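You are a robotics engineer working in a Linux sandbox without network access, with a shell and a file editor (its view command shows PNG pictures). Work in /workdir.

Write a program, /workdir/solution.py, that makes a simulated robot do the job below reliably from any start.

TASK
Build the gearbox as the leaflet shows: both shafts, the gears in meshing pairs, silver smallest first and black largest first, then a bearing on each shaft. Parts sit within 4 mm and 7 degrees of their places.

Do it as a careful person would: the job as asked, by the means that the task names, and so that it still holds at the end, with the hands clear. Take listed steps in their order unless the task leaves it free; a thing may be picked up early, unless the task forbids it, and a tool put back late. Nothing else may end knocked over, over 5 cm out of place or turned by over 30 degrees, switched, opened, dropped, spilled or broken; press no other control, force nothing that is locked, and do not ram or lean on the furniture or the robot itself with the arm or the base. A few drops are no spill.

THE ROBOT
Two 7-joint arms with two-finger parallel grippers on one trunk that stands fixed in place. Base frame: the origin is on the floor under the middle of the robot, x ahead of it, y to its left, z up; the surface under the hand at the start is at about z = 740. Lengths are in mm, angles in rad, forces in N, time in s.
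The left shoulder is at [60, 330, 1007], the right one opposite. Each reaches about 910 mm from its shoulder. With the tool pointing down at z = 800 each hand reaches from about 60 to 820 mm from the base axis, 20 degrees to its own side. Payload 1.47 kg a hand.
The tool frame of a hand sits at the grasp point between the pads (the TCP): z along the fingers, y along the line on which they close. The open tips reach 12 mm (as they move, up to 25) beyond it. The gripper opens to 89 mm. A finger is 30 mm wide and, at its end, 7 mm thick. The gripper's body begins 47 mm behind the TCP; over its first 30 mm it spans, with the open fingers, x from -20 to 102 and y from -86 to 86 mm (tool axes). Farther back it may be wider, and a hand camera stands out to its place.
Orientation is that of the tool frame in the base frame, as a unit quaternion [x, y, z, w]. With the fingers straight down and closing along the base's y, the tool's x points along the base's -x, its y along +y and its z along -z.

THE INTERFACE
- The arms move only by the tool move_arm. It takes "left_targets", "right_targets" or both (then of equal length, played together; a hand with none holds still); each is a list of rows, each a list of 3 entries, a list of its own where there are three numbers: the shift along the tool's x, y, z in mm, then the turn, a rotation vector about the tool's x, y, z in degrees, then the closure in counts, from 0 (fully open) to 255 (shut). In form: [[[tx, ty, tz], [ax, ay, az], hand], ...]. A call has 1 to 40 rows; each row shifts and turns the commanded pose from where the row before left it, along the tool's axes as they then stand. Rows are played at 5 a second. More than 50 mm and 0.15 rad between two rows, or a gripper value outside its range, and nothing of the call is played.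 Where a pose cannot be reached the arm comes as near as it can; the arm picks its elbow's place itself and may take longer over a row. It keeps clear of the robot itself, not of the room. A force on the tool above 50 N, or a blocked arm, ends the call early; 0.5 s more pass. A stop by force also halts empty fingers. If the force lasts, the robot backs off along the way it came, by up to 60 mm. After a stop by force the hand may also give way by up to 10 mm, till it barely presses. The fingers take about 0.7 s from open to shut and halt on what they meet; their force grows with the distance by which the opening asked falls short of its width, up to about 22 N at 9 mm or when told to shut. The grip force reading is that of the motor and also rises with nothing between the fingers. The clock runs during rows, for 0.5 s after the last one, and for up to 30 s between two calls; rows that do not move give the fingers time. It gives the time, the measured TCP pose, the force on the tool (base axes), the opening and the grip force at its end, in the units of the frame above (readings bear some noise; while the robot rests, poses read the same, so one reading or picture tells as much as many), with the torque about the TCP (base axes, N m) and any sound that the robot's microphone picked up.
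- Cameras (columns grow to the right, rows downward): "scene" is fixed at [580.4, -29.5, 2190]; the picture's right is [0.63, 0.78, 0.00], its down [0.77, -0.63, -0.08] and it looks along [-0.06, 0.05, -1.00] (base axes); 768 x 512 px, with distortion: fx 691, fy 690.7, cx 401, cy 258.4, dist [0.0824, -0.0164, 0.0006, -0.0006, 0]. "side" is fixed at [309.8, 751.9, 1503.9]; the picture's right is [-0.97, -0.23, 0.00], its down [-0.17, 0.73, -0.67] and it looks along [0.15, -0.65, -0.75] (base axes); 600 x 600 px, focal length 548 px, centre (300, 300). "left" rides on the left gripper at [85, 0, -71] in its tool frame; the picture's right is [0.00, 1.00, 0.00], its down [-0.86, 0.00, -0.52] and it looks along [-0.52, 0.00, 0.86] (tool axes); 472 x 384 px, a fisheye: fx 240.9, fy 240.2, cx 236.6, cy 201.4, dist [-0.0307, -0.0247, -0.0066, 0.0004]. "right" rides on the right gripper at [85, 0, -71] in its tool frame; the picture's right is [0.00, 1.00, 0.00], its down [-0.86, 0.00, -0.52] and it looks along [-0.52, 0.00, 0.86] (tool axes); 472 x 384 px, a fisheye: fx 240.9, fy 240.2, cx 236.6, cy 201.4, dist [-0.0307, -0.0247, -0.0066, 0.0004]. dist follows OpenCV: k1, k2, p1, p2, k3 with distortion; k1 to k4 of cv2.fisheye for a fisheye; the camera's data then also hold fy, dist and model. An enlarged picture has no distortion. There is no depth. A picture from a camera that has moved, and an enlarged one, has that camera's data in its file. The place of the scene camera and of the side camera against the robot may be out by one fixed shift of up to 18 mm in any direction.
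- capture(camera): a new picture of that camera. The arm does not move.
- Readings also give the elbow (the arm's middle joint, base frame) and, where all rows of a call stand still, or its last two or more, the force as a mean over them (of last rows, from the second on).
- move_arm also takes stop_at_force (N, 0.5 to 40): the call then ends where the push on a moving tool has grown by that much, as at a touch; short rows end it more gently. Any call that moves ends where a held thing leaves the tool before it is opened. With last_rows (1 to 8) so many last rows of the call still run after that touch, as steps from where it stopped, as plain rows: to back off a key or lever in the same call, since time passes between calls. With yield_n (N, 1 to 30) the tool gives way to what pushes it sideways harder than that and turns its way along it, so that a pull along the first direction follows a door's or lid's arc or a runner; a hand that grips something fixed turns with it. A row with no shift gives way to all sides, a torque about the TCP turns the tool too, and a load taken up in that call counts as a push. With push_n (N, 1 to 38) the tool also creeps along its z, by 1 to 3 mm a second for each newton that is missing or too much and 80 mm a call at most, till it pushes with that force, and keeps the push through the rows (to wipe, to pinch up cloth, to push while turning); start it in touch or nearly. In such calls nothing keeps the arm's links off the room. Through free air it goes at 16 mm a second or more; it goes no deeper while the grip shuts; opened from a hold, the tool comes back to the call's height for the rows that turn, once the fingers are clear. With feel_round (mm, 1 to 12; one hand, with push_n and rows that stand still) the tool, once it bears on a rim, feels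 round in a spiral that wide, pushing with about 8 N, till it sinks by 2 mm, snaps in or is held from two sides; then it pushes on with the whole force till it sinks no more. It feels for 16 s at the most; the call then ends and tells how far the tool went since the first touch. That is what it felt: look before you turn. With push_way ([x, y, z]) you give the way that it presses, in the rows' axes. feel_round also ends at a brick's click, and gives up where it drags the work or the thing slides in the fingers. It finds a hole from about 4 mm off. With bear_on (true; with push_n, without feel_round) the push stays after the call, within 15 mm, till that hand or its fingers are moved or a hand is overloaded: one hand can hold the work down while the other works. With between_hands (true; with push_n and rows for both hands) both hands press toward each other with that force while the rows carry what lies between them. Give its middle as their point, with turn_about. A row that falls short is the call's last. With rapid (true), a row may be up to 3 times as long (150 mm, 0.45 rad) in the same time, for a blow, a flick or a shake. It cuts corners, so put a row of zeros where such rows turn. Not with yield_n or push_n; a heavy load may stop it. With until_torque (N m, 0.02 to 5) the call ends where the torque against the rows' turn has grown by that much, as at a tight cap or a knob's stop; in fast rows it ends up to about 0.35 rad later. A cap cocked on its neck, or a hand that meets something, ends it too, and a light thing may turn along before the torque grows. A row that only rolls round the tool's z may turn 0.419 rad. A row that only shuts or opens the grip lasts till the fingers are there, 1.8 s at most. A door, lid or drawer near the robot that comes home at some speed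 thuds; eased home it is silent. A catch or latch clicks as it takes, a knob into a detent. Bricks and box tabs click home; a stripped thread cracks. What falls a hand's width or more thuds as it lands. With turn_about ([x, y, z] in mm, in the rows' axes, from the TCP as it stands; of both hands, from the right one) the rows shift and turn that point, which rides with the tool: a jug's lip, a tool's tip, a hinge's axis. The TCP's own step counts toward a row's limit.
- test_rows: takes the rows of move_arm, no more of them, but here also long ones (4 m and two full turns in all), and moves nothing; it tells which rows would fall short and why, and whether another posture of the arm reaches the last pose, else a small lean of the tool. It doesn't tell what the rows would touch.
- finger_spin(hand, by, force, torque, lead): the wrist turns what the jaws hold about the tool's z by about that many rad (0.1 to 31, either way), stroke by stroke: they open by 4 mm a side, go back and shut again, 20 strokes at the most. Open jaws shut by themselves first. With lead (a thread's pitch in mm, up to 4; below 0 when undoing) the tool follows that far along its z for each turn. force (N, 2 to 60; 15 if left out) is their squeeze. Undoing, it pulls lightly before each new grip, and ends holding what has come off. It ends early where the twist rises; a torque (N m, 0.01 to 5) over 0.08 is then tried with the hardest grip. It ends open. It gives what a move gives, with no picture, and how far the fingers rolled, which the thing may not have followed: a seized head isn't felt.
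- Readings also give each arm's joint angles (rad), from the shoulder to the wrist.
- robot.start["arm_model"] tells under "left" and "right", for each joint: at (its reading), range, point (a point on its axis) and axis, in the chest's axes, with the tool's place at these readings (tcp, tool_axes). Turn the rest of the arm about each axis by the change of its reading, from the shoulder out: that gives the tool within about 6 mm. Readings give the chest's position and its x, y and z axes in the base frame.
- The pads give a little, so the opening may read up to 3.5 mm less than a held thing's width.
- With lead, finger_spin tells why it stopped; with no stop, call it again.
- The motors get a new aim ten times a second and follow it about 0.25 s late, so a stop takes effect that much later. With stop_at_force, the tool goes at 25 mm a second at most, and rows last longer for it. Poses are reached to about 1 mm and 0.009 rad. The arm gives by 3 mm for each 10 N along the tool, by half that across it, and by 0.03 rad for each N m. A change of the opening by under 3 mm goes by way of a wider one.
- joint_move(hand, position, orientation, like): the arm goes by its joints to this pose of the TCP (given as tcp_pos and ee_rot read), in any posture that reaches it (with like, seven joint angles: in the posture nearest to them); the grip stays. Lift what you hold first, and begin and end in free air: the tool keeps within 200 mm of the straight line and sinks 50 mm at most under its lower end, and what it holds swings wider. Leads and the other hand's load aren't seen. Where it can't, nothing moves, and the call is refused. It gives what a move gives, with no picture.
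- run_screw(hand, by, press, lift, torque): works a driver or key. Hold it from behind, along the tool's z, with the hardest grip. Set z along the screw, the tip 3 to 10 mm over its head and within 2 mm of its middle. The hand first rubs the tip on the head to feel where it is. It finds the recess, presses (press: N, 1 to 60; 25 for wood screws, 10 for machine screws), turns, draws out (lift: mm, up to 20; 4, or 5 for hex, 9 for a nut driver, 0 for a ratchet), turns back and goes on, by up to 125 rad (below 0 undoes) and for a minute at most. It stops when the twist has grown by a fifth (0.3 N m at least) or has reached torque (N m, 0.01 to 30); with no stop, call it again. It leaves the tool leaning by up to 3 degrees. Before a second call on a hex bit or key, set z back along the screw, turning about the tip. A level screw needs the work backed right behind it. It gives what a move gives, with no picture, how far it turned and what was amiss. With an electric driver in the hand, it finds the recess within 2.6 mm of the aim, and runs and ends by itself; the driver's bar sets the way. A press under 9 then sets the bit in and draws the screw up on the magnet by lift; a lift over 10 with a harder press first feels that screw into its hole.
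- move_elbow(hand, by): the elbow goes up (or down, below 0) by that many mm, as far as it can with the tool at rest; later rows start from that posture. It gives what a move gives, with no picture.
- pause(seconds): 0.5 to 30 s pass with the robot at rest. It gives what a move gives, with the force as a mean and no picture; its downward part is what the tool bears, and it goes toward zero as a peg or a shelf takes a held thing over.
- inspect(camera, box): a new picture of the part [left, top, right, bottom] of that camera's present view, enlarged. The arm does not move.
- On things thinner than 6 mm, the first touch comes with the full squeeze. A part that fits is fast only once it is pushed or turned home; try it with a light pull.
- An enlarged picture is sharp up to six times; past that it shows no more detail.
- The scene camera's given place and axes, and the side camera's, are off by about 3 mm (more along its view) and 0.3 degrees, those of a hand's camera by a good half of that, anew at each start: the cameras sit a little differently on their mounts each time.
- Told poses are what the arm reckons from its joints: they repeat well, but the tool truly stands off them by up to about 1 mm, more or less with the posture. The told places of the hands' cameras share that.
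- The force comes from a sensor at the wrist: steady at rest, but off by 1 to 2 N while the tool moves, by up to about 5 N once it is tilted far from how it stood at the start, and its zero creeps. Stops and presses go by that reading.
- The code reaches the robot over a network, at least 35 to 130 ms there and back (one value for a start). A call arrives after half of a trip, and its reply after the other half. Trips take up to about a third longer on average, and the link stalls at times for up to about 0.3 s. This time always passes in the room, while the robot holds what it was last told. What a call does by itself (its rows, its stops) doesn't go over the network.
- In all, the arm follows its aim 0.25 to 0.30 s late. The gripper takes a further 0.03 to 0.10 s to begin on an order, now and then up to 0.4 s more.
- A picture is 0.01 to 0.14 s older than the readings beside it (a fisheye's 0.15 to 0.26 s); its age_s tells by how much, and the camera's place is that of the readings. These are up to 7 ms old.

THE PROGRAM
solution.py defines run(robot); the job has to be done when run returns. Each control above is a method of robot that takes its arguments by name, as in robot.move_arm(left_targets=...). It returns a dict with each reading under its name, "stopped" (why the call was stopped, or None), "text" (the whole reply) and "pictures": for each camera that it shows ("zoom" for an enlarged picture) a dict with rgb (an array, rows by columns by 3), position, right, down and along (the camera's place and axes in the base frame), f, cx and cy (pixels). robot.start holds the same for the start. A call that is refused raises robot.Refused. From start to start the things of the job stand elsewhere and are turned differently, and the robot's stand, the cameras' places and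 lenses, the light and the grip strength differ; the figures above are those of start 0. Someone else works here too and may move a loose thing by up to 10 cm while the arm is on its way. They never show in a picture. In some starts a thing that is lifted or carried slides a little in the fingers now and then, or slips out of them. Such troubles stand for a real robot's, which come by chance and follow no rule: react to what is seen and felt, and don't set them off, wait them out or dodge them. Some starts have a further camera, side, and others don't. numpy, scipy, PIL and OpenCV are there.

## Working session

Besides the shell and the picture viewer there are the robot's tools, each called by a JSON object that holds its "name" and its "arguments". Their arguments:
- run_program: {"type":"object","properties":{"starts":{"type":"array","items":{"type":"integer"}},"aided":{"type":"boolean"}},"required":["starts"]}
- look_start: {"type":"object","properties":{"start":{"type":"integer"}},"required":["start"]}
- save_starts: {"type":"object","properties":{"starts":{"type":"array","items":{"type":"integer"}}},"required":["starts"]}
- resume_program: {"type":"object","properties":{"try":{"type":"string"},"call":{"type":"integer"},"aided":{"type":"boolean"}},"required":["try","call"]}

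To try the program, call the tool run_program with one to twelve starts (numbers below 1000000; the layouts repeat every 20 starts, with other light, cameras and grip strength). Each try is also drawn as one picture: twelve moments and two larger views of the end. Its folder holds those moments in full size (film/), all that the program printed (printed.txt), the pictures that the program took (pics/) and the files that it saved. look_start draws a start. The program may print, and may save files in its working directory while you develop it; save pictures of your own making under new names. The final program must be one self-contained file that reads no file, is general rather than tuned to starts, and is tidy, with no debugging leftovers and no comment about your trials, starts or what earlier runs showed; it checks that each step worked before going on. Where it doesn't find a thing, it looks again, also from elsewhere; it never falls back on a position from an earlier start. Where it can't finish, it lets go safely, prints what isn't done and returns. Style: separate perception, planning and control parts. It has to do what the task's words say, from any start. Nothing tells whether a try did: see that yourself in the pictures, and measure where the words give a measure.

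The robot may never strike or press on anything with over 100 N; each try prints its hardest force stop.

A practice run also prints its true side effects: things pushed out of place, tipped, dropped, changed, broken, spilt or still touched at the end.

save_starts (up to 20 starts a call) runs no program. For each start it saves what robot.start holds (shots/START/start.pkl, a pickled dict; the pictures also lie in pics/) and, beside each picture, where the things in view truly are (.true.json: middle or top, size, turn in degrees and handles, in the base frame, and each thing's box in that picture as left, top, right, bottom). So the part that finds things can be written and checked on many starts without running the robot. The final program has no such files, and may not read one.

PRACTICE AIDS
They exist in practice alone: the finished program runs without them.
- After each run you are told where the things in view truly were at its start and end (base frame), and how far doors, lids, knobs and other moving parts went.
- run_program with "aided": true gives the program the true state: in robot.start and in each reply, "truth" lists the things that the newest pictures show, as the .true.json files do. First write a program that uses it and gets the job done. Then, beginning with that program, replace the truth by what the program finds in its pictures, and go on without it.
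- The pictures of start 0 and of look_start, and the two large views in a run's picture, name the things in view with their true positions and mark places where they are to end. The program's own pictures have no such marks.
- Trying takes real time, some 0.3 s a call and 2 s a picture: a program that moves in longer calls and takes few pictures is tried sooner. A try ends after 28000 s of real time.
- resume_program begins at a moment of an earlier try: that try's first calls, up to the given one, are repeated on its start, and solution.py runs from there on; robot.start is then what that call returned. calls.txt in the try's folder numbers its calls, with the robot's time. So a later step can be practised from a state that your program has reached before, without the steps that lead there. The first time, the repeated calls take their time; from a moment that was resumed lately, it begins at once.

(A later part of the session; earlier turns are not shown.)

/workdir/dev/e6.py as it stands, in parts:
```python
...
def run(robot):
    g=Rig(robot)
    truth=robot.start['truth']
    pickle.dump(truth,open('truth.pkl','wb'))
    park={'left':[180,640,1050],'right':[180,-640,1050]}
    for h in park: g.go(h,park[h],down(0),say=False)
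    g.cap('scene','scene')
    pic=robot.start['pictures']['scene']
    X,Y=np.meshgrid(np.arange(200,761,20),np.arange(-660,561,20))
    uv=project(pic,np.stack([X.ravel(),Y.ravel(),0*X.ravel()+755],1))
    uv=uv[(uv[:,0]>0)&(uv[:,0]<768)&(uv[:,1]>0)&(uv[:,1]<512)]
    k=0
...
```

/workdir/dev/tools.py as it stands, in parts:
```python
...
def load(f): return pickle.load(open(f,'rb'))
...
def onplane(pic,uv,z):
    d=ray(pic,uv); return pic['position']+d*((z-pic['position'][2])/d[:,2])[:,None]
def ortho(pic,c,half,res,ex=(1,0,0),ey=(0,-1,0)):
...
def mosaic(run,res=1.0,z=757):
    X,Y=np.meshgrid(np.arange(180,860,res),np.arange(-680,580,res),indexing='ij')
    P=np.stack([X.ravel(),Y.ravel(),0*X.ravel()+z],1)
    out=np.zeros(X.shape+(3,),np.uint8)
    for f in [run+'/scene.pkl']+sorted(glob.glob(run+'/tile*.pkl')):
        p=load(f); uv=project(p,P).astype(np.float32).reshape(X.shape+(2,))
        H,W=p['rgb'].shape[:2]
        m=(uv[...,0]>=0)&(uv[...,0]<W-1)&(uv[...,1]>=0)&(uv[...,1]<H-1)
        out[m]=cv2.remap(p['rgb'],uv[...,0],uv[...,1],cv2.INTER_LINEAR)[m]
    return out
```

View /tmp/m.png

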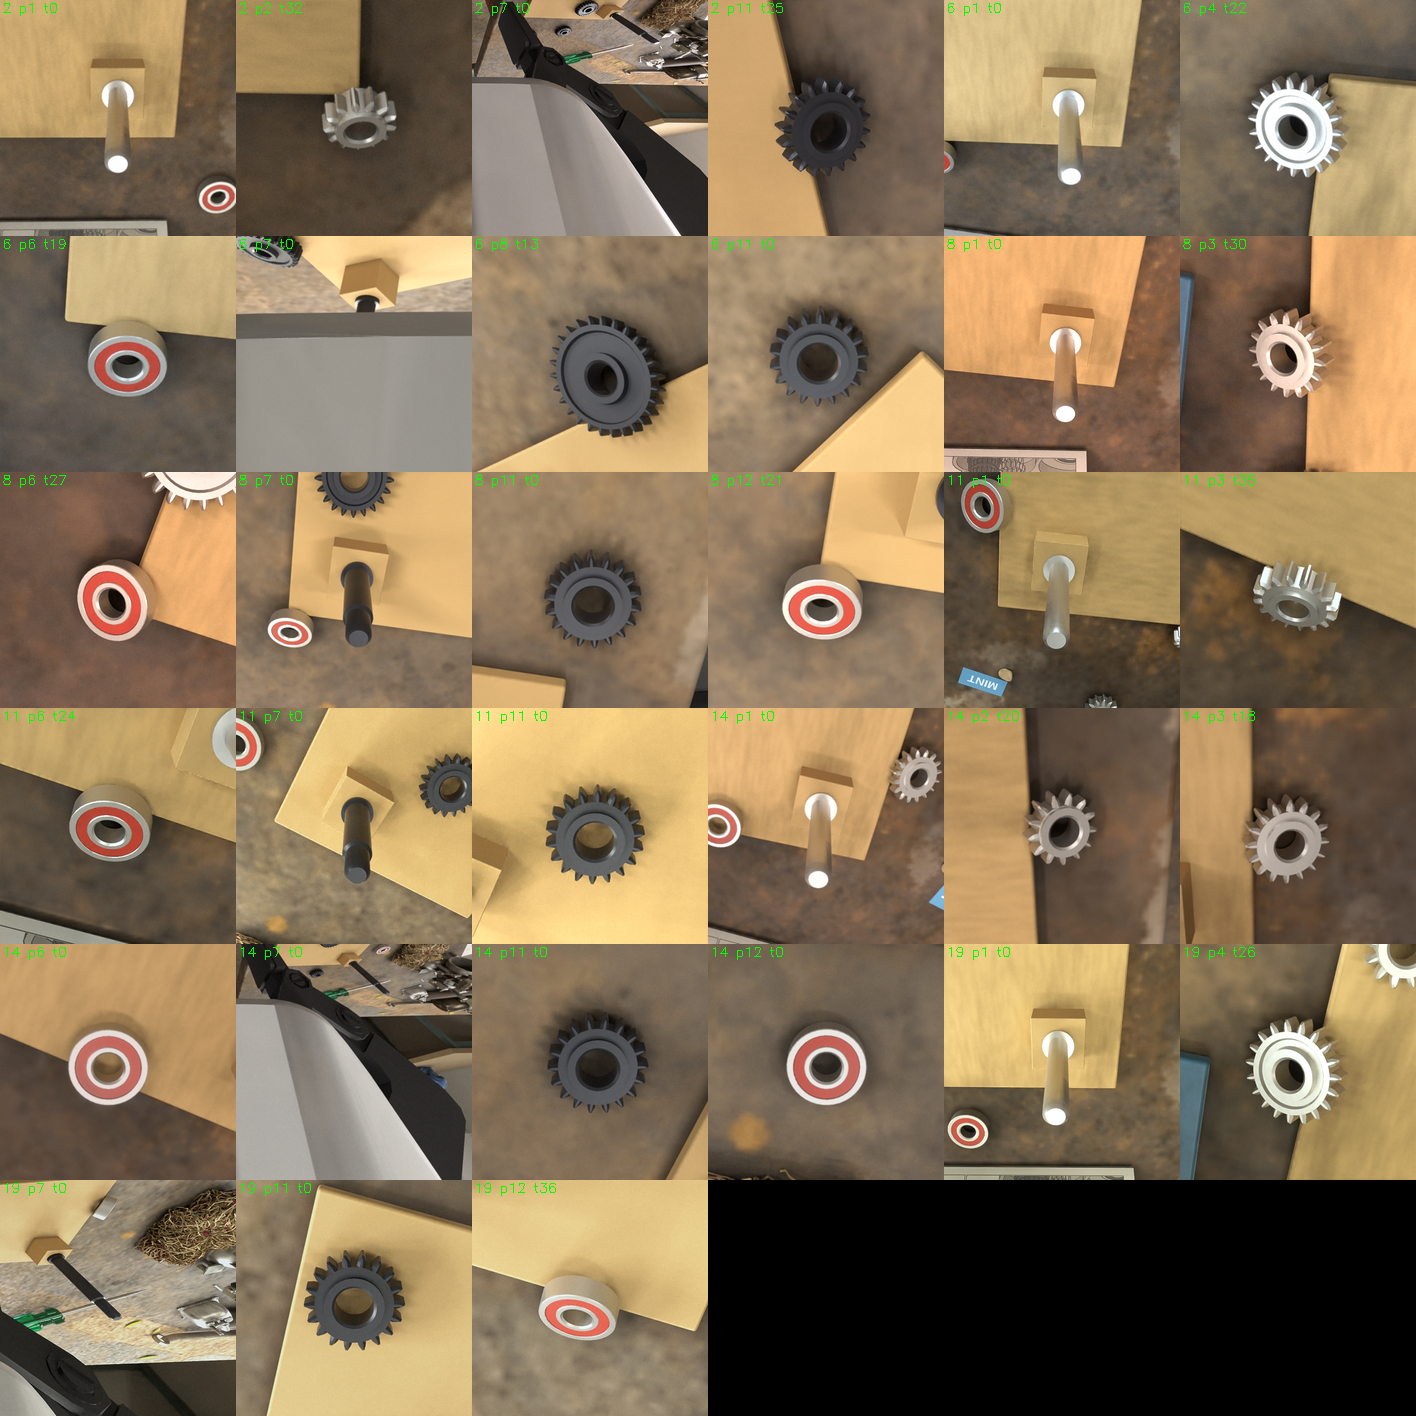

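```bash
cd /workdir && python3 -c "
import sys,os; sys.path.insert(0,'/workdir/dev')
from tools import *
for s in (2,8,14,19):
    for n in ['tile0','cal_left_0','cal_left_90','cal_left_180','p1_wide','cal_right_0','cal_right_90','cal_right_180','p7_wide','p8_wide']:
        p=load(f'runs/009_start{s}/{n}.pkl'); l=p['last']; h='right' if 'right' in n or n[1] in '78' else 'left'
        R=Rot.from_quat(l[h+'_ee_rot']).as_matrix()
        print(s,n,l[h+'_tcp_pos'],'yaw %.0f'%np.degrees(np.arctan2(-R[1,0],-R[0,0])),R[:,2],l[h+'_joint angles'],(l['stopped'] or '')[:150])
"; sed -n 30,60p runs/009_start2/calls.txt | tr '\n' ';'
```

```text
2 tile0 [179.7, 640.4, 1050.7] yaw -0 [ 0.  0. -1.] [0.981, -1.731, -0.578, 2.094, -1.101, 2.491, -3.061] 
2 cal_left_0 [390.4, -1.6, 930.6] yaw -0 [ 0.  0. -1.] [2.545, -0.215, -1.698, 2.107, -0.251, 1.019, -2.166] 
2 cal_left_90 [390.4, -1.7, 930.6] yaw 90 [ 0.  0. -1.] [2.686, -0.112, -1.869, 2.108, -0.127, 1.004, -0.689] 
2 cal_left_180 [390.2, -2.1, 930.7] yaw 180 [-0. -0. -1.] [2.681, -0.113, -1.862, 2.108, -0.127, 1.004, 0.88] 
2 p1_wide [531.1, 287.0, 925.1] yaw -0 [-0.  0. -1.] [1.904, -0.962, -1.44, 2.019, -0.963, 1.422, -2.368] 
2 cal_right_0 [392.0, -1.6, 929.9] yaw -0 [-0.  0. -1.] [2.541, -0.199, -1.707, 2.11, -0.23, 1.018, -2.187] 
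2 cal_right_90 [392.0, -1.8, 929.9] yaw 90 [ 0.  0. -1.] [2.745, -1.525, -1.157, 1.998, -1.349, 1.923, -3.058] 
2 cal_right_180 [391.6, -1.6, 930.2] yaw 92 [ 0.  0. -1.] [2.862, -1.742, -1.011, 1.991, -1.504, 2.149, -3.061] 
2 p7_wide [103.8, -158.5, 925.4] yaw -87 [-0.  0. -1.] [2.414, -1.635, -0.717, 2.873, -0.749, 1.834, 0.604] 
2 p8_wide [369.7, -424.9, 906.3] yaw 26 [ 0. -0. -1.] [1.056, -1.169, -1.115, 2.545, -0.981, 1.475, -3.061] 
8 tile0 [179.3, 639.5, 1049.7] yaw -0 [ 0.  0. -1.] [0.974, -1.73, -0.583, 2.1, -1.1, 2.485, -3.061] 
8 cal_left_0 [436.1, -173.5, 930.2] yaw 0 [ 0.  0. -1.] [1.518, 0.77, -0.913, 1.319, 0.6, 1.333, -2.529] 
8 cal_left_90 [435.9, -173.8, 929.9] yaw 90 [ 0.  0. -1.] [1.611, 0.897, -1.141, 1.297, 0.798, 1.426, -1.049] 
8 cal_left_180 [436.0, -173.1, 929.8] yaw -180 [ 0.  0. -1.] [1.66, 1.021, -1.33, 1.283, 0.976, 1.525, 0.461] 
8 p1_wide [527.6, 135.1, 924.9] yaw 7 [-0. -0. -1.] [1.449, 0.368, -1.168, 1.953, 0.391, 1.073, -2.913] 
8 cal_right_0 [435.9, -174.3, 929.8] yaw -0 [ 0.  0. -1.] [-1.1, -0.794, 1.269, 2.271, 0.791, 1.276, 2.909] 
8 cal_right_90 [436.4, -174.4, 929.0] yaw 90 [ 0.  0. -1.] [-0.873, -0.447, 1.168, 2.309, 0.469, 1.068, 1.587] 
8 cal_right_180 [436.6, -174.1, 929.5] yaw 180 [ 0. -0. -1.] [-0.578, -0.274, 0.923, 2.323, 0.258, 1.0, 0.188] 
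8 p7_wide [530.6, -460.1, 925.1] yaw 9 [-0.  0. -1.] [-2.149, -0.469, 1.73, 2.012, 0.522, 1.112, 2.34] 
8 p8_wide [416.9, -599.1, 904.8] yaw 16 [ 0.  0. -1.] [-2.267, -0.314, 1.552, 2.213, 0.389, 0.972, 1.922] 
14 tile0 [180.1, 640.3, 1050.3] yaw -0 [ 0.  0. -1.] [0.981, -1.731, -0.579, 2.094, -1.103, 2.489, -3.061] 
14 cal_left_0 [465.7, -92.1, 930.1] yaw 0 [-0.  0. -1.] [3.03, -1.089, -1.602, 1.513, -1.087, 1.573, -1.747] 
14 cal_left_90 [465.9, -92.1, 930.1] yaw 90 [ 0.  0. -1.] [3.046, -0.92, -1.772, 1.534, -0.906, 1.433, -0.246] 
14 cal_left_180 [466.6, -91.7, 929.4] yaw 180 [-0.  0. -1.] [3.06, -0.869, -1.831, 1.539, -0.846, 1.395, 1.293] 
14 p1_wide [578.0, 189.7, 925.2] yaw 13 [-0. -0. -1.] [2.332, -1.236, -1.407, 1.738, -1.206, 1.667, -1.937] 
14 cal_right_0 [467.2, -92.3, 930.1] yaw -0 [ 0.  0. -1.] [2.306, -0.812, -1.478, 2.035, -0.843, 1.319, -2.0] 
14 cal_right_90 [467.2, -92.7, 930.0] yaw 77 [ 0.  0. -1.] [2.681, -1.822, -0.941, 1.97, -1.58, 2.244, -3.06] 
14 cal_right_180 [467.2, -92.7, 930.0] yaw 77 [ 0.  0. -1.] [2.681, -1.822, -0.941, 1.97, -1.58, 2.244, -3.06] 
14 p7_wide [135.1, -128.7, 924.6] yaw -93 [ 0. -0. -1.] [2.457, -1.593, -0.838, 2.78, -0.878, 1.833, 0.656] 
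14 p8_wide [492.5, -322.7, 904.5] yaw 18 [-0.01  0.   -1.  ] [1.948, -1.712, -1.108, 2.143, -1.429, 2.037, -2.508] 
19 tile0 [179.7, 638.9, 1050.3] yaw -0 [ 0. -0. -1.] [0.976, -1.728, -0.583, 2.096, -1.096, 2.484, -3.06] 
19 cal_left_0 [460.9, -60.3, 931.1] yaw -0 [ 0.  0. -1.] [2.986, -0.654, -1.95, 1.689, -0.639, 1.246, -1.958] 
19 cal_left_90 [460.9, -60.7, 931.4] yaw 90 [-0. -0. -1.] [3.011, -0.625, -1.991, 1.689, -0.6, 1.23, -0.412] 
19 cal_left_180 [461.0, -60.5, 931.3] yaw 180 [-0. -0. -1.] [3.004, -0.632, -1.983, 1.689, -0.607, 1.234, 1.161] 
19 p1_wide [530.8, 238.1, 926.2] yaw 0 [ 0.   -0.01 -1.  ] [2.063, -1.154, -1.368, 1.979, -1.107, 1.574, -2.189] 
19 cal_right_0 [460.2, -59.6, 930.4] yaw -0 [ 0.  0. -1.] [2.412, -0.731, -1.55, 2.0, -0.775, 1.269, -1.988] 
19 cal_right_90 [460.2, -60.4, 929.4] yaw 79 [-0. -0. -1.] [2.721, -1.745, -1.004, 1.93, -1.543, 2.162, -3.063] 
19 cal_right_180 [460.2, -60.4, 929.5] yaw 79 [ 0. -0. -1.] [2.719, -1.745, -1.004, 1.932, -1.543, 2.162, -3.063] 
19 p7_wide [158.1, -75.6, 925.3] yaw -96 [-0.  0. -1.] [2.604, -1.515, -0.967, 2.628, -1.005, 1.801, 0.707] 
19 p8_wide [448.4, -474.1, 906.3] yaw 113 [-0.   -0.01 -1.  ] [1.47, -1.574, -1.166, 2.213, -1.325, 1.902, 1.756] 
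30 36.5 s capture;31 36.7 s inspect;32 39.0 s move_arm;33 39.0 s capture;34 39.2 s inspect;35 42.3 s move_arm;36 42.3 s capture;37 42.5 s inspect;38 44.0 s move_arm;39 44.0 s capture;40 44.2 s inspect;41 46.8 s move_arm;42 46.9 s capture;43 47.0 s inspect;44 51.0 s move_arm;45 54.7 s move_arm;46 55.8 s move_arm;47 56.6 s move_arm;48 56.6 s capture;49 59.9 s move_arm;50 60.7 s move_arm;51 60.7 s capture;52 61.6 s move_arm;53 62.3 s move_arm;54 62.4 s capture;55 67.6 s move_arm;56 69.9 s move_arm;57 70.0 s capture;58 70.1 s inspect;59 75.7 s move_arm;60 75.7 s capture;
```

```bash
mkdir -p /workdir/src && cd /workdir && cat > src/a_geometry.py <<'EOF'
"""Builds the gearbox: two shafts, four meshing pairs of gears and two bearings.

Lengths are in mm, angles in rad, and places in the robot's base frame.
The file has four parts: the things, perception, planning and control.
"""
from dataclasses import dataclass, field

import cv2
import numpy as np
from scipy.ndimage import maximum_filter
from scipy.spatial.transform import Rotation

# =============================================================================
# The things
# =============================================================================

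UP = np.array([0.0, 0.0, 1.0])
TABLE_Z = 740.0
BOARD_Z = 749.0
HOLDER_Z = 771.0
SEAT_Z = 776.0
RIM_Z = 796.0
SEAT_SPACING = 40.0
SHAFT_FOOT = 20.0
COLLAR_THICKNESS = 2.0
COLLAR_RADIUS = 10.0


def unit(vector):
    return vector / np.linalg.norm(vector, axis=-1, keepdims=True)


def wrap(angle):
    return (angle + np.pi) % (2 * np.pi) - np.pi


def turn(rotation_vector):
    return cv2.Rodrigues(np.asarray(rotation_vector, float))[0]


def yawed(angle):
    return turn([0.0, 0.0, angle])


def heading(angle):
    angle = np.asarray(angle, float)
    return np.stack([np.cos(angle), np.sin(angle), np.zeros_like(angle)], -1)


def bearing_of(vector):
    return float(np.arctan2(vector[1], vector[0]))


def at_height(point, z):
    return np.array([point[0], point[1], z], float)


def flat_distance(a, b):
    return float(np.hypot(a[0] - b[0], a[1] - b[1]))


@dataclass
class Pose:
    """A place and the three axes of a thing, as the columns of a matrix."""
    place: np.ndarray
    axes: np.ndarray = field(default_factory=lambda: np.eye(3))

    def apply(self, points):
        return np.asarray(points, float) @ self.axes.T + self.place

    def local(self, points):
        return (np.asarray(points, float) - self.place) @ self.axes

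    def __mul__(self, other):
        return Pose(self.apply(other.place), self.axes @ other.axes)

    def inverse(self):
        return Pose(-self.place @ self.axes, self.axes.T)

    def moved(self, shift, rotation=(0.0, 0.0, 0.0)):
        return Pose(self.place + shift, turn(rotation) @ self.axes)

    @property
    def axis(self):
        return self.axes[:, 2]

    @property
    def tilt(self):
        return float(np.arccos(min(1.0, abs(self.axes[2, 2]))))

    @property
    def yaw(self):
        return bearing_of(self.axes[:, 0])
EOF
cat > src/b_view.py <<'EOF'


# =============================================================================
# Perception
# =============================================================================

class View:
    """A picture with its camera. `mount` corrects the camera's told pose."""

    def __init__(self, picture, mount=None):
        self.picture = picture
        told = Pose(np.array(picture["position"], float),
                    np.column_stack([picture["right"], picture["down"], picture["along"]]))
        self.camera = told * mount if mount else told
        self.rgb = picture["rgb"].astype(np.float32)
        self.size = np.array(self.rgb.shape[1::-1])
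        self.focal = np.array([picture["f"], picture.get("fy", picture["f"])])
        self.centre = np.array([picture["cx"], picture["cy"]]) - PIXEL
        self.blurred = {}

    def project(self, points, camera=None):
        x, y, z = np.moveaxis((camera or self.camera).local(points), -1, 0)
        model, k = self.picture.get("model"), self.picture.get("dist")
        if model == "fisheye":
            radius = np.hypot(x, y) + 1e-9
            angle = np.minimum(np.arctan2(radius, z), 1.4)
            scale = angle * np.polyval([k[3], k[2], k[1], k[0], 1.0], angle ** 2) / radius
            x, y = x * scale, y * scale
        else:
            x, y = x / np.maximum(z, 1e-3), y / np.maximum(z, 1e-3)
            if k is not None:
                square = np.minimum(x * x + y * y, 1.5)
                scale = np.polyval([k[4], k[1], k[0], 1.0], square)
                x, y = (x * scale + 2 * k[2] * x * y + k[3] * (square + 2 * x * x),
                        y * scale + 2 * k[3] * x * y + k[2] * (square + 2 * y * y))
        return np.stack([x, y], -1) * self.focal + self.centre

    def inside(self, pixels, margin=2.0):
        return np.all((pixels >= margin) & (pixels <= self.size - 1 - margin), axis=-1)

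    def scale_at(self, point):
        """Pixels to the mm, across the line of sight."""
        across = unit(np.cross(point - self.camera.place, self.camera.axes[:, 1]))
        return float(np.linalg.norm(self.project(point + across) - self.project(point)))

    def slide(self, point, z):
        """The point at height z that is seen in the same direction."""
        ray = point - self.camera.place
        return self.camera.place + ray * (z - self.camera.place[2]) / ray[2]

    def tones(self, blur):
        """The picture on a scale that gives dark things their share of the contrast."""
        blur = round(blur * 4) / 4
        if blur not in self.blurred:
            self.blurred[blur] = np.log(cv2.GaussianBlur(self.rgb, (0, 0), blur) + 25.0)
        return self.blurred[blur]


def sample(image, pixels):
    """The image's values at an array of pixel positions of any shape."""
    flat = pixels.reshape(-1, 2).astype(np.float32)
    padded = np.resize(flat, (-(-len(flat) // 1024), 1024, 2))
    values = cv2.remap(image, padded, None, cv2.INTER_LINEAR, borderMode=cv2.BORDER_REPLICATE)
    return values.reshape((-1,) + image.shape[2:])[:len(flat)].reshape(pixels.shape[:-1] + image.shape[2:])


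def circle(radius, z, centre=(0.0, 0.0), start=0.0, end=2 * np.pi, spacing=1.2):
    """Edge samples along a circle: rows of a point and the edge's direction there."""
    count = max(8, int(radius * (end - start) / spacing))
    angles = start + (end - start) * (np.arange(count) + 0.5) / count
    return np.hstack([heading(angles) * radius + [centre[0], centre[1], z], heading(angles + np.pi / 2)])


def line(start, end, spacing=2.0):
    start, end = np.array(start, float), np.array(end, float)
    count = max(2, int(np.linalg.norm(end - start) / spacing))
    points = start + np.outer((np.arange(count) + 0.5) / count, end - start)
    return np.hstack([points, np.tile(unit(end - start), (count, 1))])


def project_edges(view, edges, pose):
    """The pixels of edge samples, and the normals of the edges in the picture."""
    pixels = view.project(pose.apply(edges[:, :3]))
    along = unit(view.project(pose.apply(edges[:, :3] + 0.05 * edges[:, 3:])) - pixels + 1e-9)
    return pixels, along[:, ::-1] * [-1.0, 1.0]


def edge_strength(image, pixels, normals, gap=1.0):
    """Near 1 where a clear edge runs through the pixel across its normal, else near 0."""
    along = normals[..., ::-1] * [-1.0, 1.0]
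    across = np.abs(sample(image, pixels + gap * normals) - sample(image, pixels - gap * normals)).sum(-1)
    aside = np.abs(sample(image, pixels + gap * along) - sample(image, pixels - gap * along)).sum(-1)
    return np.maximum(across - aside, 0.0) / (across + 0.15)


def nearest_edges(view, pixels, normals, reach):
    """For each pixel, how far along its normal the best edge lies, and a weight for it."""
    steps = np.arange(-reach - 1.0, reach + 1.01, 0.5)
    profile = sample(view.tones(0.75), pixels[:, None] + steps[:, None] * normals[:, None])
    slope = np.linalg.norm(np.exp(profile[:, 2:] / 2) - np.exp(profile[:, :-2] / 2), axis=-1)
    left, middle, right = slope[:, :-2], slope[:, 1:-1], slope[:, 2:]
    steps = steps[2:-2]
    peaks = np.where((middle >= left) & (middle > right), middle / (middle + 1.0), 0.0)
    rows = np.arange(len(pixels))
    best = np.argmax(peaks * np.exp(-0.7 * (steps / reach) ** 2), axis=1)
    left, middle, right = left[rows, best], middle[rows, best], right[rows, best]
    between = np.clip(0.5 * (left - right) / np.minimum(left - 2 * middle + right, -1e-6), -0.5, 0.5)
    weights = np.clip(peaks[rows, best] * 3.0 - 0.2, 0.0, 1.0) * view.inside(pixels, reach + 2)
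    return steps[best] + 0.5 * between, weights


def fit_edges(sights, state, spread, reaches):
    """Finds the parameters that lay the edge samples on the pictures' edges.

    sights: pairs of a view and its edge samples. state(parameters, view) gives the thing's pose and
    the camera's. spread: how far each parameter may plausibly be from zero. reaches: how far, in
    pixels, the edges are sought in each round. Returns the parameters and the share of samples that fit.
    """
    spread = np.asarray(spread, float)
    values = np.zeros(len(spread))

    def pixels_at(parameters):
        parts = []
        for view, edges in sights:
            pose, camera = state(parameters, view)
            parts.append(view.project(pose.apply(edges[:, :3]), camera))
        return np.vstack(parts)

    share = 0.0
    for reach in reaches:
        pixels, normals, offsets, weights = pixels_at(values), [], [], []
        for (view, edges), own in zip(sights, np.split(pixels, np.cumsum([len(e) for _, e in sights]))):
            normals.append(project_edges(view, edges, state(values, view)[0])[1])
            offset, weight = nearest_edges(view, own, normals[-1], reach)
            offsets.append(offset)
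            weights.append(weight)
        normals, offsets, weights = np.vstack(normals), np.hstack(offsets), np.hstack(weights)
        jacobian = np.column_stack([np.sum((pixels_at(values + step) - pixels) * normals, 1) / 1e-3
                                    for step in np.diag(spread * 1e-3)])
        step, trust = np.zeros(len(spread)), weights
        for _ in range(5):
            step = np.linalg.solve((jacobian.T * trust) @ jacobian + 3.0 * np.eye(len(spread)),
                                   (jacobian.T * trust) @ offsets - 3.0 * values / spread)
            misses = offsets - jacobian @ step
            trust = weights / (1.0 + (misses / (0.25 * reach)) ** 2) ** 2
        values = values + step * spread
        share = float(np.mean(weights * (np.abs(misses) < 0.8)))
    return values, share


def refine(sights, pose, spread, reaches=(4, 3, 2, 2, 1.5)):
    """Fits a pose; spread gives the freedom of its shift along, and turn about, the base axes."""
    values, share = fit_edges(sights, lambda v, view: (pose.moved(v[:3], v[3:]), None), spread, reaches)
    return pose.moved(values[:3], values[3:]), share
EOF
cat > dev/t_case0.py <<'EOF'
import sys,pickle,glob
PIXEL=0.5
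exec(open('/workdir/src/a_geometry.py').read()); exec(open('/workdir/src/b_view.py').read())
from PIL import Image
np.set_printoptions(precision=2,suppress=True,linewidth=200)
def load(f): return pickle.load(open(f,'rb'))
# rough model -> pose, then mean rectified images at the two heights
holes=[(-128.6,27.9),(-81,52.8),(-9,55),(57,55)]
holes=holes+[(x,-y) for x,y in holes]+[(88.6,0)]
E=np.vstack([circle(r,0,(x,0)) for x in (0,40) for r in (8.4,13.3)]+[circle(r,0,(-87.5,0)) for r in (14.2,21.5)]+[circle(2.9,20,h) for h in holes])
p=load('/workdir/runs/005_start0/sc_case.pkl'); v=View(p)
pose=Pose(np.array([500,66,776.]),yawed(np.radians(96)))
best=max(((edge_strength(v.tones(1.5),*project_edges(v,E,pose.moved([x,y,0])),1.5).mean(),x,y) for x in range(-15,16) for y in range(-15,16)))
pose,sh=refine([(v,E)],pose.moved([best[1],best[2],0]),[3,3,10,1e-6,1e-6,.05]); print(best,pose.place,np.degrees(pose.yaw),sh)
for z,cs in ((0,[(0,0,13.3),(0,0,8.4),(0,0,15.9),(40,0,13.3),(40,0,8.4),(-87.5,0,21.5),(-87.5,0,14.2),(-87.5,0,26)]),(20,[(x,y,2.9) for x,y in holes])):
    for x,y,r in cs:
        e=circle(1,0,spacing=0.1)
        def st(q,view): return pose*Pose(np.array([x+q[0],y+q[1],z]),np.eye(3)*(r+q[2])),None
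        q,s=fit_edges([(v,e)],st,[2,2,1],(3,2,1.5)); print(z,np.array([x,y,r])+q,round(s,2))
v=View(load('/workdir/runs/005_start0/seats.pkl'))
E2=np.vstack([circle(r,0,(x,0)) for x in (0,40) for r in (8.4,13.3)])
pose=Pose(np.array([501.1,67.3,774.]),yawed(np.radians(96.3)))
pose,sh=refine([(v,E2)],pose,[3,3,10,.01,.01,.05]); print(pose.place,sh)
for x,y,r in [(x,0,r) for x in (0,40) for r in (6.2,6.7,8.4,13.3,15.9)]:
    e=circle(1,0,spacing=0.1)
    def st(q,view): return pose*Pose(np.array([x+q[0],y+q[1],0]),np.eye(3)*(r+q[2])),None
    q,s=fit_edges([(v,e)],st,[2,2,1],(2,1.5)); print(np.array([x,y,r])+q,round(s,2))
EOF
python3 dev/t_case0.py
```

```text
(np.float32(0.67719394), 7, -7) [507.36  58.48 776.49] 96.58003510599193 0.7595841288566589
0 [ 0.16 -0.03 13.17] 1.0
0 [ 0.22 -0.02  8.69] 1.0
0 [ 0.2  -0.01 15.42] 1.0
0 [40.03 -0.04 13.17] 1.0
0 [40.09 -0.    8.69] 1.0
0 [-87.55  -0.04  21.42] 1.0
0 [-87.53  -0.    14.23] 1.0
0 [-87.51  -0.02  25.35] 1.0
20 [-128.99   28.25    2.92] 0.16
20 [-79.82  53.03   3.3 ] 0.35
20 [-8.01 56.02  3.05] 0.46
20 [57.69 54.98  3.34] 0.52
20 [-127.69  -27.67    3.12] 0.24
20 [-79.92 -52.87   3.38] 0.32
20 [ -8.05 -55.75   3.15] 0.27
20 [ 57.78 -55.04   3.26] 0.45
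20 [89.46  0.09  3.45] 0.42
[501.68  67.34 774.72] 0.6205357313156128
[0.15 0.3  6.  ] 1.0
[ 0.05 -0.    6.88] 1.0
[ 0.05 -0.02  8.64] 1.0
[ 0.05 -0.01 13.32] 0.98
[-0.15  0.15 15.81] 0.76
[39.9   0.02  6.22] 0.82
[39.98  0.01  6.88] 0.97
[39.98 -0.02  8.63] 0.95
[39.96 -0.01 13.32] 0.95
[40.21  0.13 15.81] 0.82
```

```bash
cd /workdir && cat > src/c_case.py <<'EOF'


class Map:
    """Pictures laid flat on the plane at height z; where they overlap, the later one counts."""

    def __init__(self, views, low, high, z, step=1.0):
        self.views, self.step = views, step
        xs, ys = np.arange(low[0], high[0], step), np.arange(low[1], high[1], step)
        self.points = np.stack(np.broadcast_arrays(xs[:, None], ys[None, :], z), -1).astype(np.float32)
        self.source = np.full(self.points.shape[:2], -1)
        self.tones = np.zeros(self.points.shape, np.float32)
        depth = np.full(self.source.shape, -np.inf)
        for index, view in enumerate(views):
            coarse = view.project(self.points[::8, ::8])
            if not view.inside(coarse).any():
                continue
            pixels = view.project(self.points).astype(np.float32)
            room = np.minimum(pixels, view.size - 1 - pixels).min(-1)
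            room = np.where(room > 1, np.minimum(room, 60) + view.focal[0] / 30, -np.inf)
            mask = room > depth
            self.tones[mask] = sample(view.tones(0.5), pixels[mask])
            self.source[mask], depth[mask] = index, room[mask]

    def filtered(self, image, kernel):
        return cv2.filter2D(image, -1, kernel.astype(np.float32), borderType=cv2.BORDER_REPLICATE)

    def offsets(self, radius):
        steps = np.arange(-round(radius / self.step), round(radius / self.step) + 1) * self.step
        return steps[:, None] + 1j * steps[None, :]

    def ring_mean(self, image, inner, outer):
        distance = np.abs(self.offsets(outer))
        kernel = (distance >= inner) & (distance <= outer)
        return self.filtered(image, kernel / kernel.sum())

    def peaks(self, score, spacing, count, floor):
        """The best local maxima, each as its point and the view that shows it."""
        top = (score == maximum_filter(score, int(2 * spacing / self.step) + 1)) & (score > floor) & (self.source >= 0)
        cells = sorted(zip(*np.nonzero(top)), key=lambda cell: -score[cell])[:count]
        return [(self.points[cell].astype(float), self.views[self.source[cell]]) for cell in cells]


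CRANK_CENTRE = (-87.55, 0.0)
BOLT_HOLES = [(89.5, 0.0)] + [(x, side * y) for side in (-1, 1)
                              for x, y in ((-128.0, 28.0), (-79.9, 53.0), (-8.0, 55.8), (57.7, 55.0))]


def case_edges(seats):
    """The case's edges about the main seat, x toward the lay seat; seats: those that are still bare."""
    rim = RIM_Z - SEAT_Z
    edges = [circle(radius, 0.0, CRANK_CENTRE, spacing=2.0) for radius in (14.2, 21.45)]
    edges += [circle(radius, 0.0, (seat * SEAT_SPACING, 0.0)) for seat in seats for radius in (8.63, 13.32)]
    edges += [circle(3.2, rim, hole) for hole in BOLT_HOLES]
    return np.vstack(edges)


def find_case(views, low, high, seats):
    """Finds the case by the dark ring of its crank bearing. Returns its pose, or None."""
    chart = Map(views, low, high, SEAT_Z, 1.5)
    grey = chart.tones.mean(-1)
    rings = np.minimum(chart.ring_mean(grey, 10.5, 13.5), chart.ring_mean(grey, 22.5, 26.0))
    edges, best, best_share = case_edges(seats), None, 0.3
    for point, view in chart.peaks(rings - chart.ring_mean(grey, 15.5, 20.0), 15, 5, 0.1):
        blur = max(1.0, 1.2 * view.scale_at(point))
        poses = [Pose(point - CRANK_CENTRE[0] * heading(yaw), yawed(yaw)) for yaw in np.radians(np.arange(0, 360, 1.5))]
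        pose = max(poses, key=lambda p: edge_strength(view.tones(blur), *project_edges(view, edges, p), blur).mean())
        pose, share = refine([(view, edges)], pose, [3, 3, 5, 1e-6, 1e-6, 0.05])
        if share > best_share:
            best, best_share = pose, share
    return best


def calibrate(views, case, seats):
    """The error of a hand camera's mount, from views of the case with the wrist at several turns."""
    edges = case_edges(seats)

    def state(values, view):
        mount = Pose(values[:3], turn(values[3:6]))
        return case.moved([values[6], values[7], 0.0], [0.0, 0.0, values[8]]), view.camera * mount

    spread = [3, 3, 3, 0.006, 0.006, 0.006, 5, 5, 0.05]
    values, share = fit_edges([(view, edges) for view in views], state, spread, (6, 5, 4, 3, 2, 1.5, 1.5))
    return Pose(values[:3], turn(values[3:6])), state(values, views[0])[0], share
EOF
cat > dev/lib.py <<'EOF'
import sys,pickle,glob,time,os,json
PIXEL=float(os.environ.get('PIXEL',0.5))
for _f in sorted(glob.glob('/workdir/src/[a-z]_*.py')): exec(compile(open(_f).read(),_f,'exec'))
from PIL import Image
np.set_printoptions(precision=2,suppress=True,linewidth=200)
def load(f): return pickle.load(open(f,'rb'))
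def draw(view,edges,pose,scale=1,col=(0,255,0),im=None):
    if im is None: im=cv2.resize(view.picture['rgb'],None,fx=scale,fy=scale,interpolation=cv2.INTER_CUBIC)
    for u in (view.project(pose.apply(edges[:,:3]))+0.5)*scale-0.5:
        x,y=int(round(u[0])),int(round(u[1]))
        if 0<=x<im.shape[1] and 0<=y<im.shape[0]: im[y,x]=col
    return im
def sheet(ims,cols,f='/tmp/m.png'):
    h=max(i.shape[0] for i in ims); w=max(i.shape[1] for i in ims)
    ims=[np.pad(i,((0,h-i.shape[0]),(0,w-i.shape[1]),(0,0))) for i in ims]
    while len(ims)%cols: ims.append(ims[0]*0)
    Image.fromarray(np.vstack([np.hstack(ims[i:i+cols]) for i in range(0,len(ims),cols)])).save(f)
def rect(view,pose,xs,ys,z):
    P=np.stack(np.broadcast_arrays(xs[None,:],ys[:,None],z),-1).astype(float)
    return sample(view.rgb,view.project(pose.apply(P)))
EOF
cat > dev/t_case1.py <<'EOF'
exec(open('/workdir/dev/lib.py').read())
acc=[];cal={}
xs=np.arange(-145,110,0.2); ys=np.arange(-75,75,0.2)
for s in (2,6,8,11,14,19):
    run=f'/workdir/runs/009_start{s}/'
    T=[t for t in load(run+'truth.pkl') if 'crank' in t['name']][0]
    t0=time.time()
    sc=find_case([View(load(run+'scene.pkl'))],(180,-500),(800,500),(0,1))
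    print(s,T['centre'],T['yaw'],'scene',sc.apply([-20,0,0]),np.degrees(sc.yaw),time.time()-t0)
    for h in('left','right'):
        vs=[View(load(run+f'cal_{h}_{y}.pkl')) for y in (0,90,180)]
        t0=time.time()
        c=find_case(vs[:1],sc.place[:2]-200,sc.place[:2]+200,(0,1))
        c=Pose(vs[0].slide(c.place,SEAT_Z),c.axes)
        m,c,sh=calibrate(vs,c,(0,1)); cal[s,h]=(m.place,m.axes)
        print('  ',h,m.place,np.degrees(Rotation.from_matrix(m.axes).as_rotvec()),c.apply([-20,0,0]),'%.2f %.2f'%(np.degrees(c.yaw),sh),'%.1fs'%(time.time()-t0))
        for v in vs:
            v=View(v.picture,m); p,sh=refine([(v,case_edges((0,1)))],c,[3,3,3,.01,.01,.02]); 
            print('      ',p.place-c.place,np.degrees(Rotation.from_matrix(p.axes@c.axes.T).as_rotvec()),'%.2f'%sh) if s in(2,8) else 0
            acc.append(rect(v,p,xs,ys,20.))
pickle.dump(cal,open('/workdir/dev/cal.pkl','wb'))
A=np.median(acc,0).astype(np.uint8); np.save('/tmp/casemean.npy',A)
for x in range(-140,110,20): A[::4,int((x+145)*5)]=(0,255,0); cv2.putText(A,str(x),(int((x+145)*5),10),0,.4,(255,255,0))
for y in range(-60,70,20): A[int((y+75)*5),::4]=(0,255,0)
sheet([A],1)
EOF
python3 dev/t_case1.py
```

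```text
2 [391.0, -1.0, 768.0] 99.0 scene [390.64   3.29 775.63] 98.50236922915175 0.3641188144683838
   left [-0.13  0.91  0.48] [-0.05  0.   -0.  ] [390.64   1.86 776.  ] 98.49 0.55 0.3s
       [ 0.08  0.   -0.11] [-0.02  0.01 -0.01] 0.55
       [0.17 0.01 0.14] [ 0.05 -0.01 -0.09] 0.58
       [-0.12 -0.04 -0.13] [ 0.03 -0.03  0.03] 0.51
   right [0.47 0.21 3.36] [-0.02  0.   -0.01] [390.38   2.2  776.  ] 98.96 0.70 0.3s
       [0.4  0.03 0.14] [ 0.07 -0.   -0.33] 0.68
       [-0.24 -0.11  0.04] [0.03 0.05 0.15] 0.65
       [0.07 0.07 0.18] [0.07 0.04 0.03] 0.71
6 [425.0, -50.0, 768.0] -94.0 scene [410.55 -53.92 775.61] -93.66574415272567 0.3441140651702881
   left [-0.36  0.36  0.81] [-0.09 -0.04 -0.01] [423.74 -52.36 776.  ] -94.16 0.57 0.3s
   right [ 2.31  0.1  -0.51] [0.   0.11 0.02] [424.12 -51.66 776.  ] -94.11 0.56 0.3s
8 [436.0, -174.0, 768.0] -100.0 scene [ 427.32 -191.61  775.5 ] -100.71561627066346 0.3347327709197998
   left [ 1.18 -1.94 -1.48] [0.06 0.06 0.01] [ 435.44 -176.78  776.  ] -100.23 0.62 0.3s
       [ 0.29  0.05 -0.08] [-0.03  0.01  0.05] 0.63
       [-0.01  0.12 -0.56] [-0.02 -0.   -0.11] 0.58
       [-0.21  0.05  0.63] [-0.07 -0.02 -0.13] 0.76
   right [1.18 0.12 0.6 ] [-0.08  0.09  0.03] [ 435.32 -176.79  776.  ] -100.39 0.55 0.3s
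       [ 0.05  0.07 -0.05] [ 0.01  0.01 -0.16] 0.57
       [ 0.21 -0.03 -0.39] [ 0.01 -0.02 -0.07] 0.55
       [-0.4   0.11  0.4 ] [-0.05 -0.01 -0.19] 0.53
11 [569.0, -148.0, 768.0] -81.0 scene [ 573.45 -145.37  774.92] -80.56740161351908 0.34108400344848633
   left [-0.16 -0.18  0.53] [0.01 0.05 0.03] [ 568.33 -151.14  776.  ] -80.99 0.86 0.3s
   right [0.61 0.27 1.28] [-0.01  0.03  0.  ] [ 569.26 -149.83  776.  ] -81.06 0.69 0.3s
14 [467.0, -92.0, 768.0] 8.0 scene [464.82 -86.77 775.47] 7.712592476274891 0.3355865478515625
   left [ 0.69  0.74 -0.21] [-0.07  0.05  0.01] [468.77 -92.47 776.  ] 7.83 0.62 0.3s
   right [-0.5   0.13  0.61] [ 0.01 -0.    0.01] [468.69 -91.41 776.  ] 7.99 0.74 0.3s
19 [460.0, -60.0, 768.0] -90.0 scene [442.82 -62.24 775.42] -89.85858099570409 0.33731842041015625
   left [ 0.9  -0.84  0.4 ] [ 0.03  0.03 -0.01] [460.29 -62.4  776.  ] -89.97 0.70 0.3s
   right [ 1.06 -1.03 -0.82] [ 0.09  0.03 -0.01] [460.76 -61.83 776.  ] -90.00 0.72 0.3s
```

View /tmp/m.png

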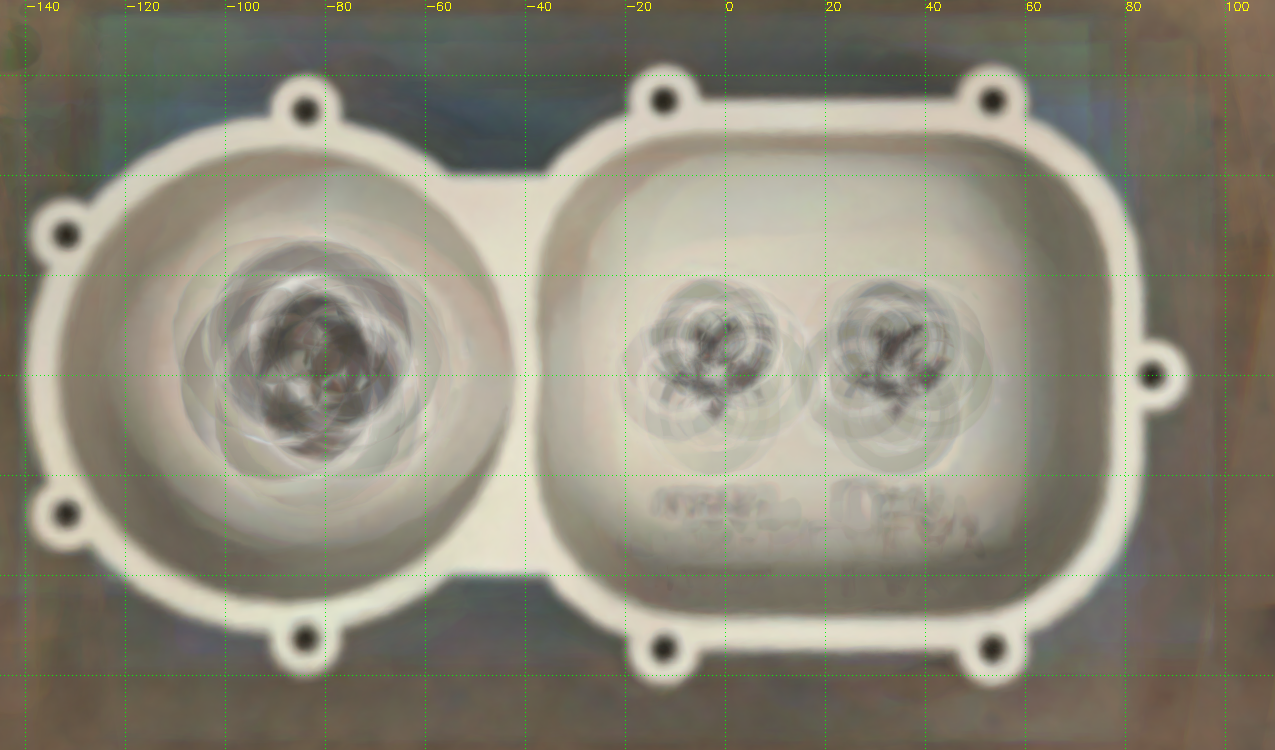

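```bash
cd /workdir && python3 - <<'EOF'
s=open('src/c_case.py').read()
a=s.index('BOLT_HOLES'); b=s.index('def find_case')
s=s[:a]+'''BOLT_HOLES = [(85.2, 0.0)] + [(x, side * y) for side in (-1, 1)
                              for x, y in ((-131.8, 27.9), (-84.0, 52.9), (-12.3, 54.9), (53.3, 54.9))]


def case_edges(seats):
    """The case's edges about the main seat, x toward the lay seat; seats: those that are still bare."""
    rim = RIM_Z - SEAT_Z
    edges = [circle(radius, 0.0, CRANK_CENTRE, spacing=2.5) for radius in (14.2, 21.45)]
    edges += [circle(radius, 0.0, (seat * SEAT_SPACING, 0.0), spacing=2.0) for seat in seats for radius in (8.63, 13.32)]
    for hole in BOLT_HOLES:
        outward = bearing_of(np.subtract(hole, CRANK_CENTRE if hole[0] < -50 else (np.clip(hole[0], -5, 47), 0.0)))
        edges += [circle(3.0, rim, hole, spacing=1.6), circle(7.0, rim, hole, outward - 1.3, outward + 1.3, 2.0)]
    edges += [line((-2.0, y, rim), (43.0, y, rim), 3.0) for y in (-54.9, -48.7, 48.7, 54.9)]
    return np.vstack(edges)


'''+s[b:]
open('src/c_case.py','w').write(s)
EOF
cat > dev/t_case2.py <<'EOF'
exec(open('/workdir/dev/lib.py').read())
cal={}; VP=[]
for s in (2,6,8,11,14,19):
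    run=f'/workdir/runs/009_start{s}/'
    T=[t for t in load(run+'truth.pkl') if 'crank' in t['name']][0]
    for h in('left','right'):
        vs=[View(load(run+f'cal_{h}_{y}.pkl')) for y in (0,90,180)]
        c=find_case(vs[:1],np.array(T['centre'][:2])-200,np.array(T['centre'][:2])+200,(0,1))
        c=Pose(vs[0].slide(c.place,SEAT_Z),c.axes)
        m,c,sh=calibrate(vs,c,(0,1)); cal[s,h]=(m.place,m.axes); out=[]
        for v in vs:
            v=View(v.picture,m); p,sh2=refine([(v,case_edges((0,1)))],c,[3,3,3,.01,.01,.02]); VP.append((v,p))
            out.append(p.place-c.place)
        print(s,h[0],m.place,np.degrees(Rotation.from_matrix(m.axes).as_rotvec()),c.apply([-22.3,0,0])[:2]-T['centre'][:2],'%.2f'%sh,np.ravel(out))
pickle.dump(cal,open('/workdir/dev/cal.pkl','wb'))
P={id(v):p for v,p in VP}
for x,y,z,r in [(0,0,0,13.32),(0,0,0,8.63),(40,0,0,13.32),(-87.55,0,0,21.45),(-87.55,0,0,14.2)]+[(x,y,20,3.0) for x,y in BOLT_HOLES]:
    e=circle(1,0,spacing=0.3)
    def st(q,view): return P[id(view)]*Pose(np.array([x+q[0],y+q[1],z+q[2]]),np.eye(3)*(r+q[3])),None
    q,sh=fit_edges([(v,e) for v,p in VP],st,[2,2,2,1],(2,1.5,1.5)); print(np.array([x,y,z,r])+q,round(sh,2))
for y in (-54.9, -48.7, 48.7, 54.9):
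    e=line((-2.0, y, 20), (43.0, y, 20), 3.0)
    def st(q,view): return P[id(view)]*Pose(np.array([0,q[0],0])),None
    q,sh=fit_edges([(v,e) for v,p in VP],st,[2],(2,1.5,1.5)); print(y+q,round(sh,2))
EOF
python3 dev/t_case2.py
```

```text
2 l [-0.18  1.08  0.85] [-0.03  0.01  0.01] [-0.02  0.55] 0.67 [-0.1  -0.06  0.35 -0.07  0.19 -0.13  0.1  -0.03 -0.  ]
2 r [0.54 0.28 3.38] [-0.01  0.02 -0.  ] [-0.36  1.1 ] 0.83 [-0.04  0.02  0.05 -0.08 -0.1   0.15  0.08  0.07  0.16]
6 l [-0.44  0.68  1.51] [-0.01 -0.04 -0.01] [-0.83 -0.04] 0.73 [-0.01 -0.    0.02  0.01  0.07 -0.54  0.08 -0.01  0.31]
6 r [ 2.3  -0.14  0.15] [0.01 0.1  0.01] [-0.79  0.55] 0.72 [-0.06 -0.07  0.17 -0.    0.02 -0.03  0.04  0.01 -0.01]
8 l [-0.36 -0.69 -0.52] [ 0.05 -0.01 -0.  ] [ 1.22 -1.94] 0.48 [-0.13 -0.26  0.24  0.35  2.93  0.1  -0.18 -0.25 -1.2 ]
8 r [1.38 0.37 1.4 ] [ 0.02  0.04 -0.  ] [-0.29 -0.41] 0.68 [-0.04  0.04  0.08  0.09 -0.01 -0.18  0.03 -0.02  0.22]
11 l [ 0.11 -0.23  0.78] [0.06 0.02 0.01] [-1.42 -0.77] 0.95 [-0.01 -0.08  0.02 -0.11  0.07 -0.2   0.09 -0.04  0.25]
11 r [0.73 0.1  1.75] [ 0.03 -0.   -0.02] [-0.58  0.16] 0.78 [-0.06 -0.04  0.16  0.03 -0.03 -0.03  0.02 -0.01 -0.03]
14 l [ 0.8   1.02 -0.24] [-0.06  0.04  0.01] [-0.54 -0.54] 0.74 [ 0.14 -0.02  0.12 -0.06 -0.07  0.09 -0.    0.1  -0.26]
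14 r [-0.51  0.49  0.84] [ 0.04 -0.03 -0.01] [-0.36  0.28] 0.80 [ 0.02  0.03 -0.05 -0.01 -0.04  0.04  0.   -0.05  0.19]
19 l [ 0.77 -0.9   0.75] [0.02 0.03 0.  ] [ 0.34 -0.11] 0.85 [-0.   -0.17  0.07 -0.08  0.07  0.06  0.08  0.08 -0.09]
19 r [ 1.21 -1.04 -0.33] [ 0.15  0.01 -0.03] [0.38 0.31] 0.87 [-0.09 -0.16  0.27  0.01  0.02 -0.11  0.01  0.05 -0.13]
[-0.3   0.06  0.35 12.72] 0.98
[-0.3   0.07  0.34  9.18] 0.98
[39.46  0.08  0.47 12.74] 0.98
[-87.93   0.01   0.16  20.97] 0.98
[-87.9    0.01   0.34  14.59] 0.97
[84.94  0.   20.26  2.16] 0.97
[-131.7   -27.9    19.84    2.22] 0.99
[-83.89 -52.75  19.96   2.2 ] 0.98
[-12.29 -54.69  19.9    2.18] 0.98
[ 53.24 -54.61  20.1    2.22] 0.97
[-131.72   27.84   19.75    2.15] 0.98
[-83.96  52.72  19.86   2.15] 0.98
[-12.35  54.77  19.85   2.11] 0.98
[53.22 54.72 20.05  2.17] 0.98
[-55.05] 0.97
[-48.58] 0.84
[48.44] 0.93
[55.1] 0.97
```

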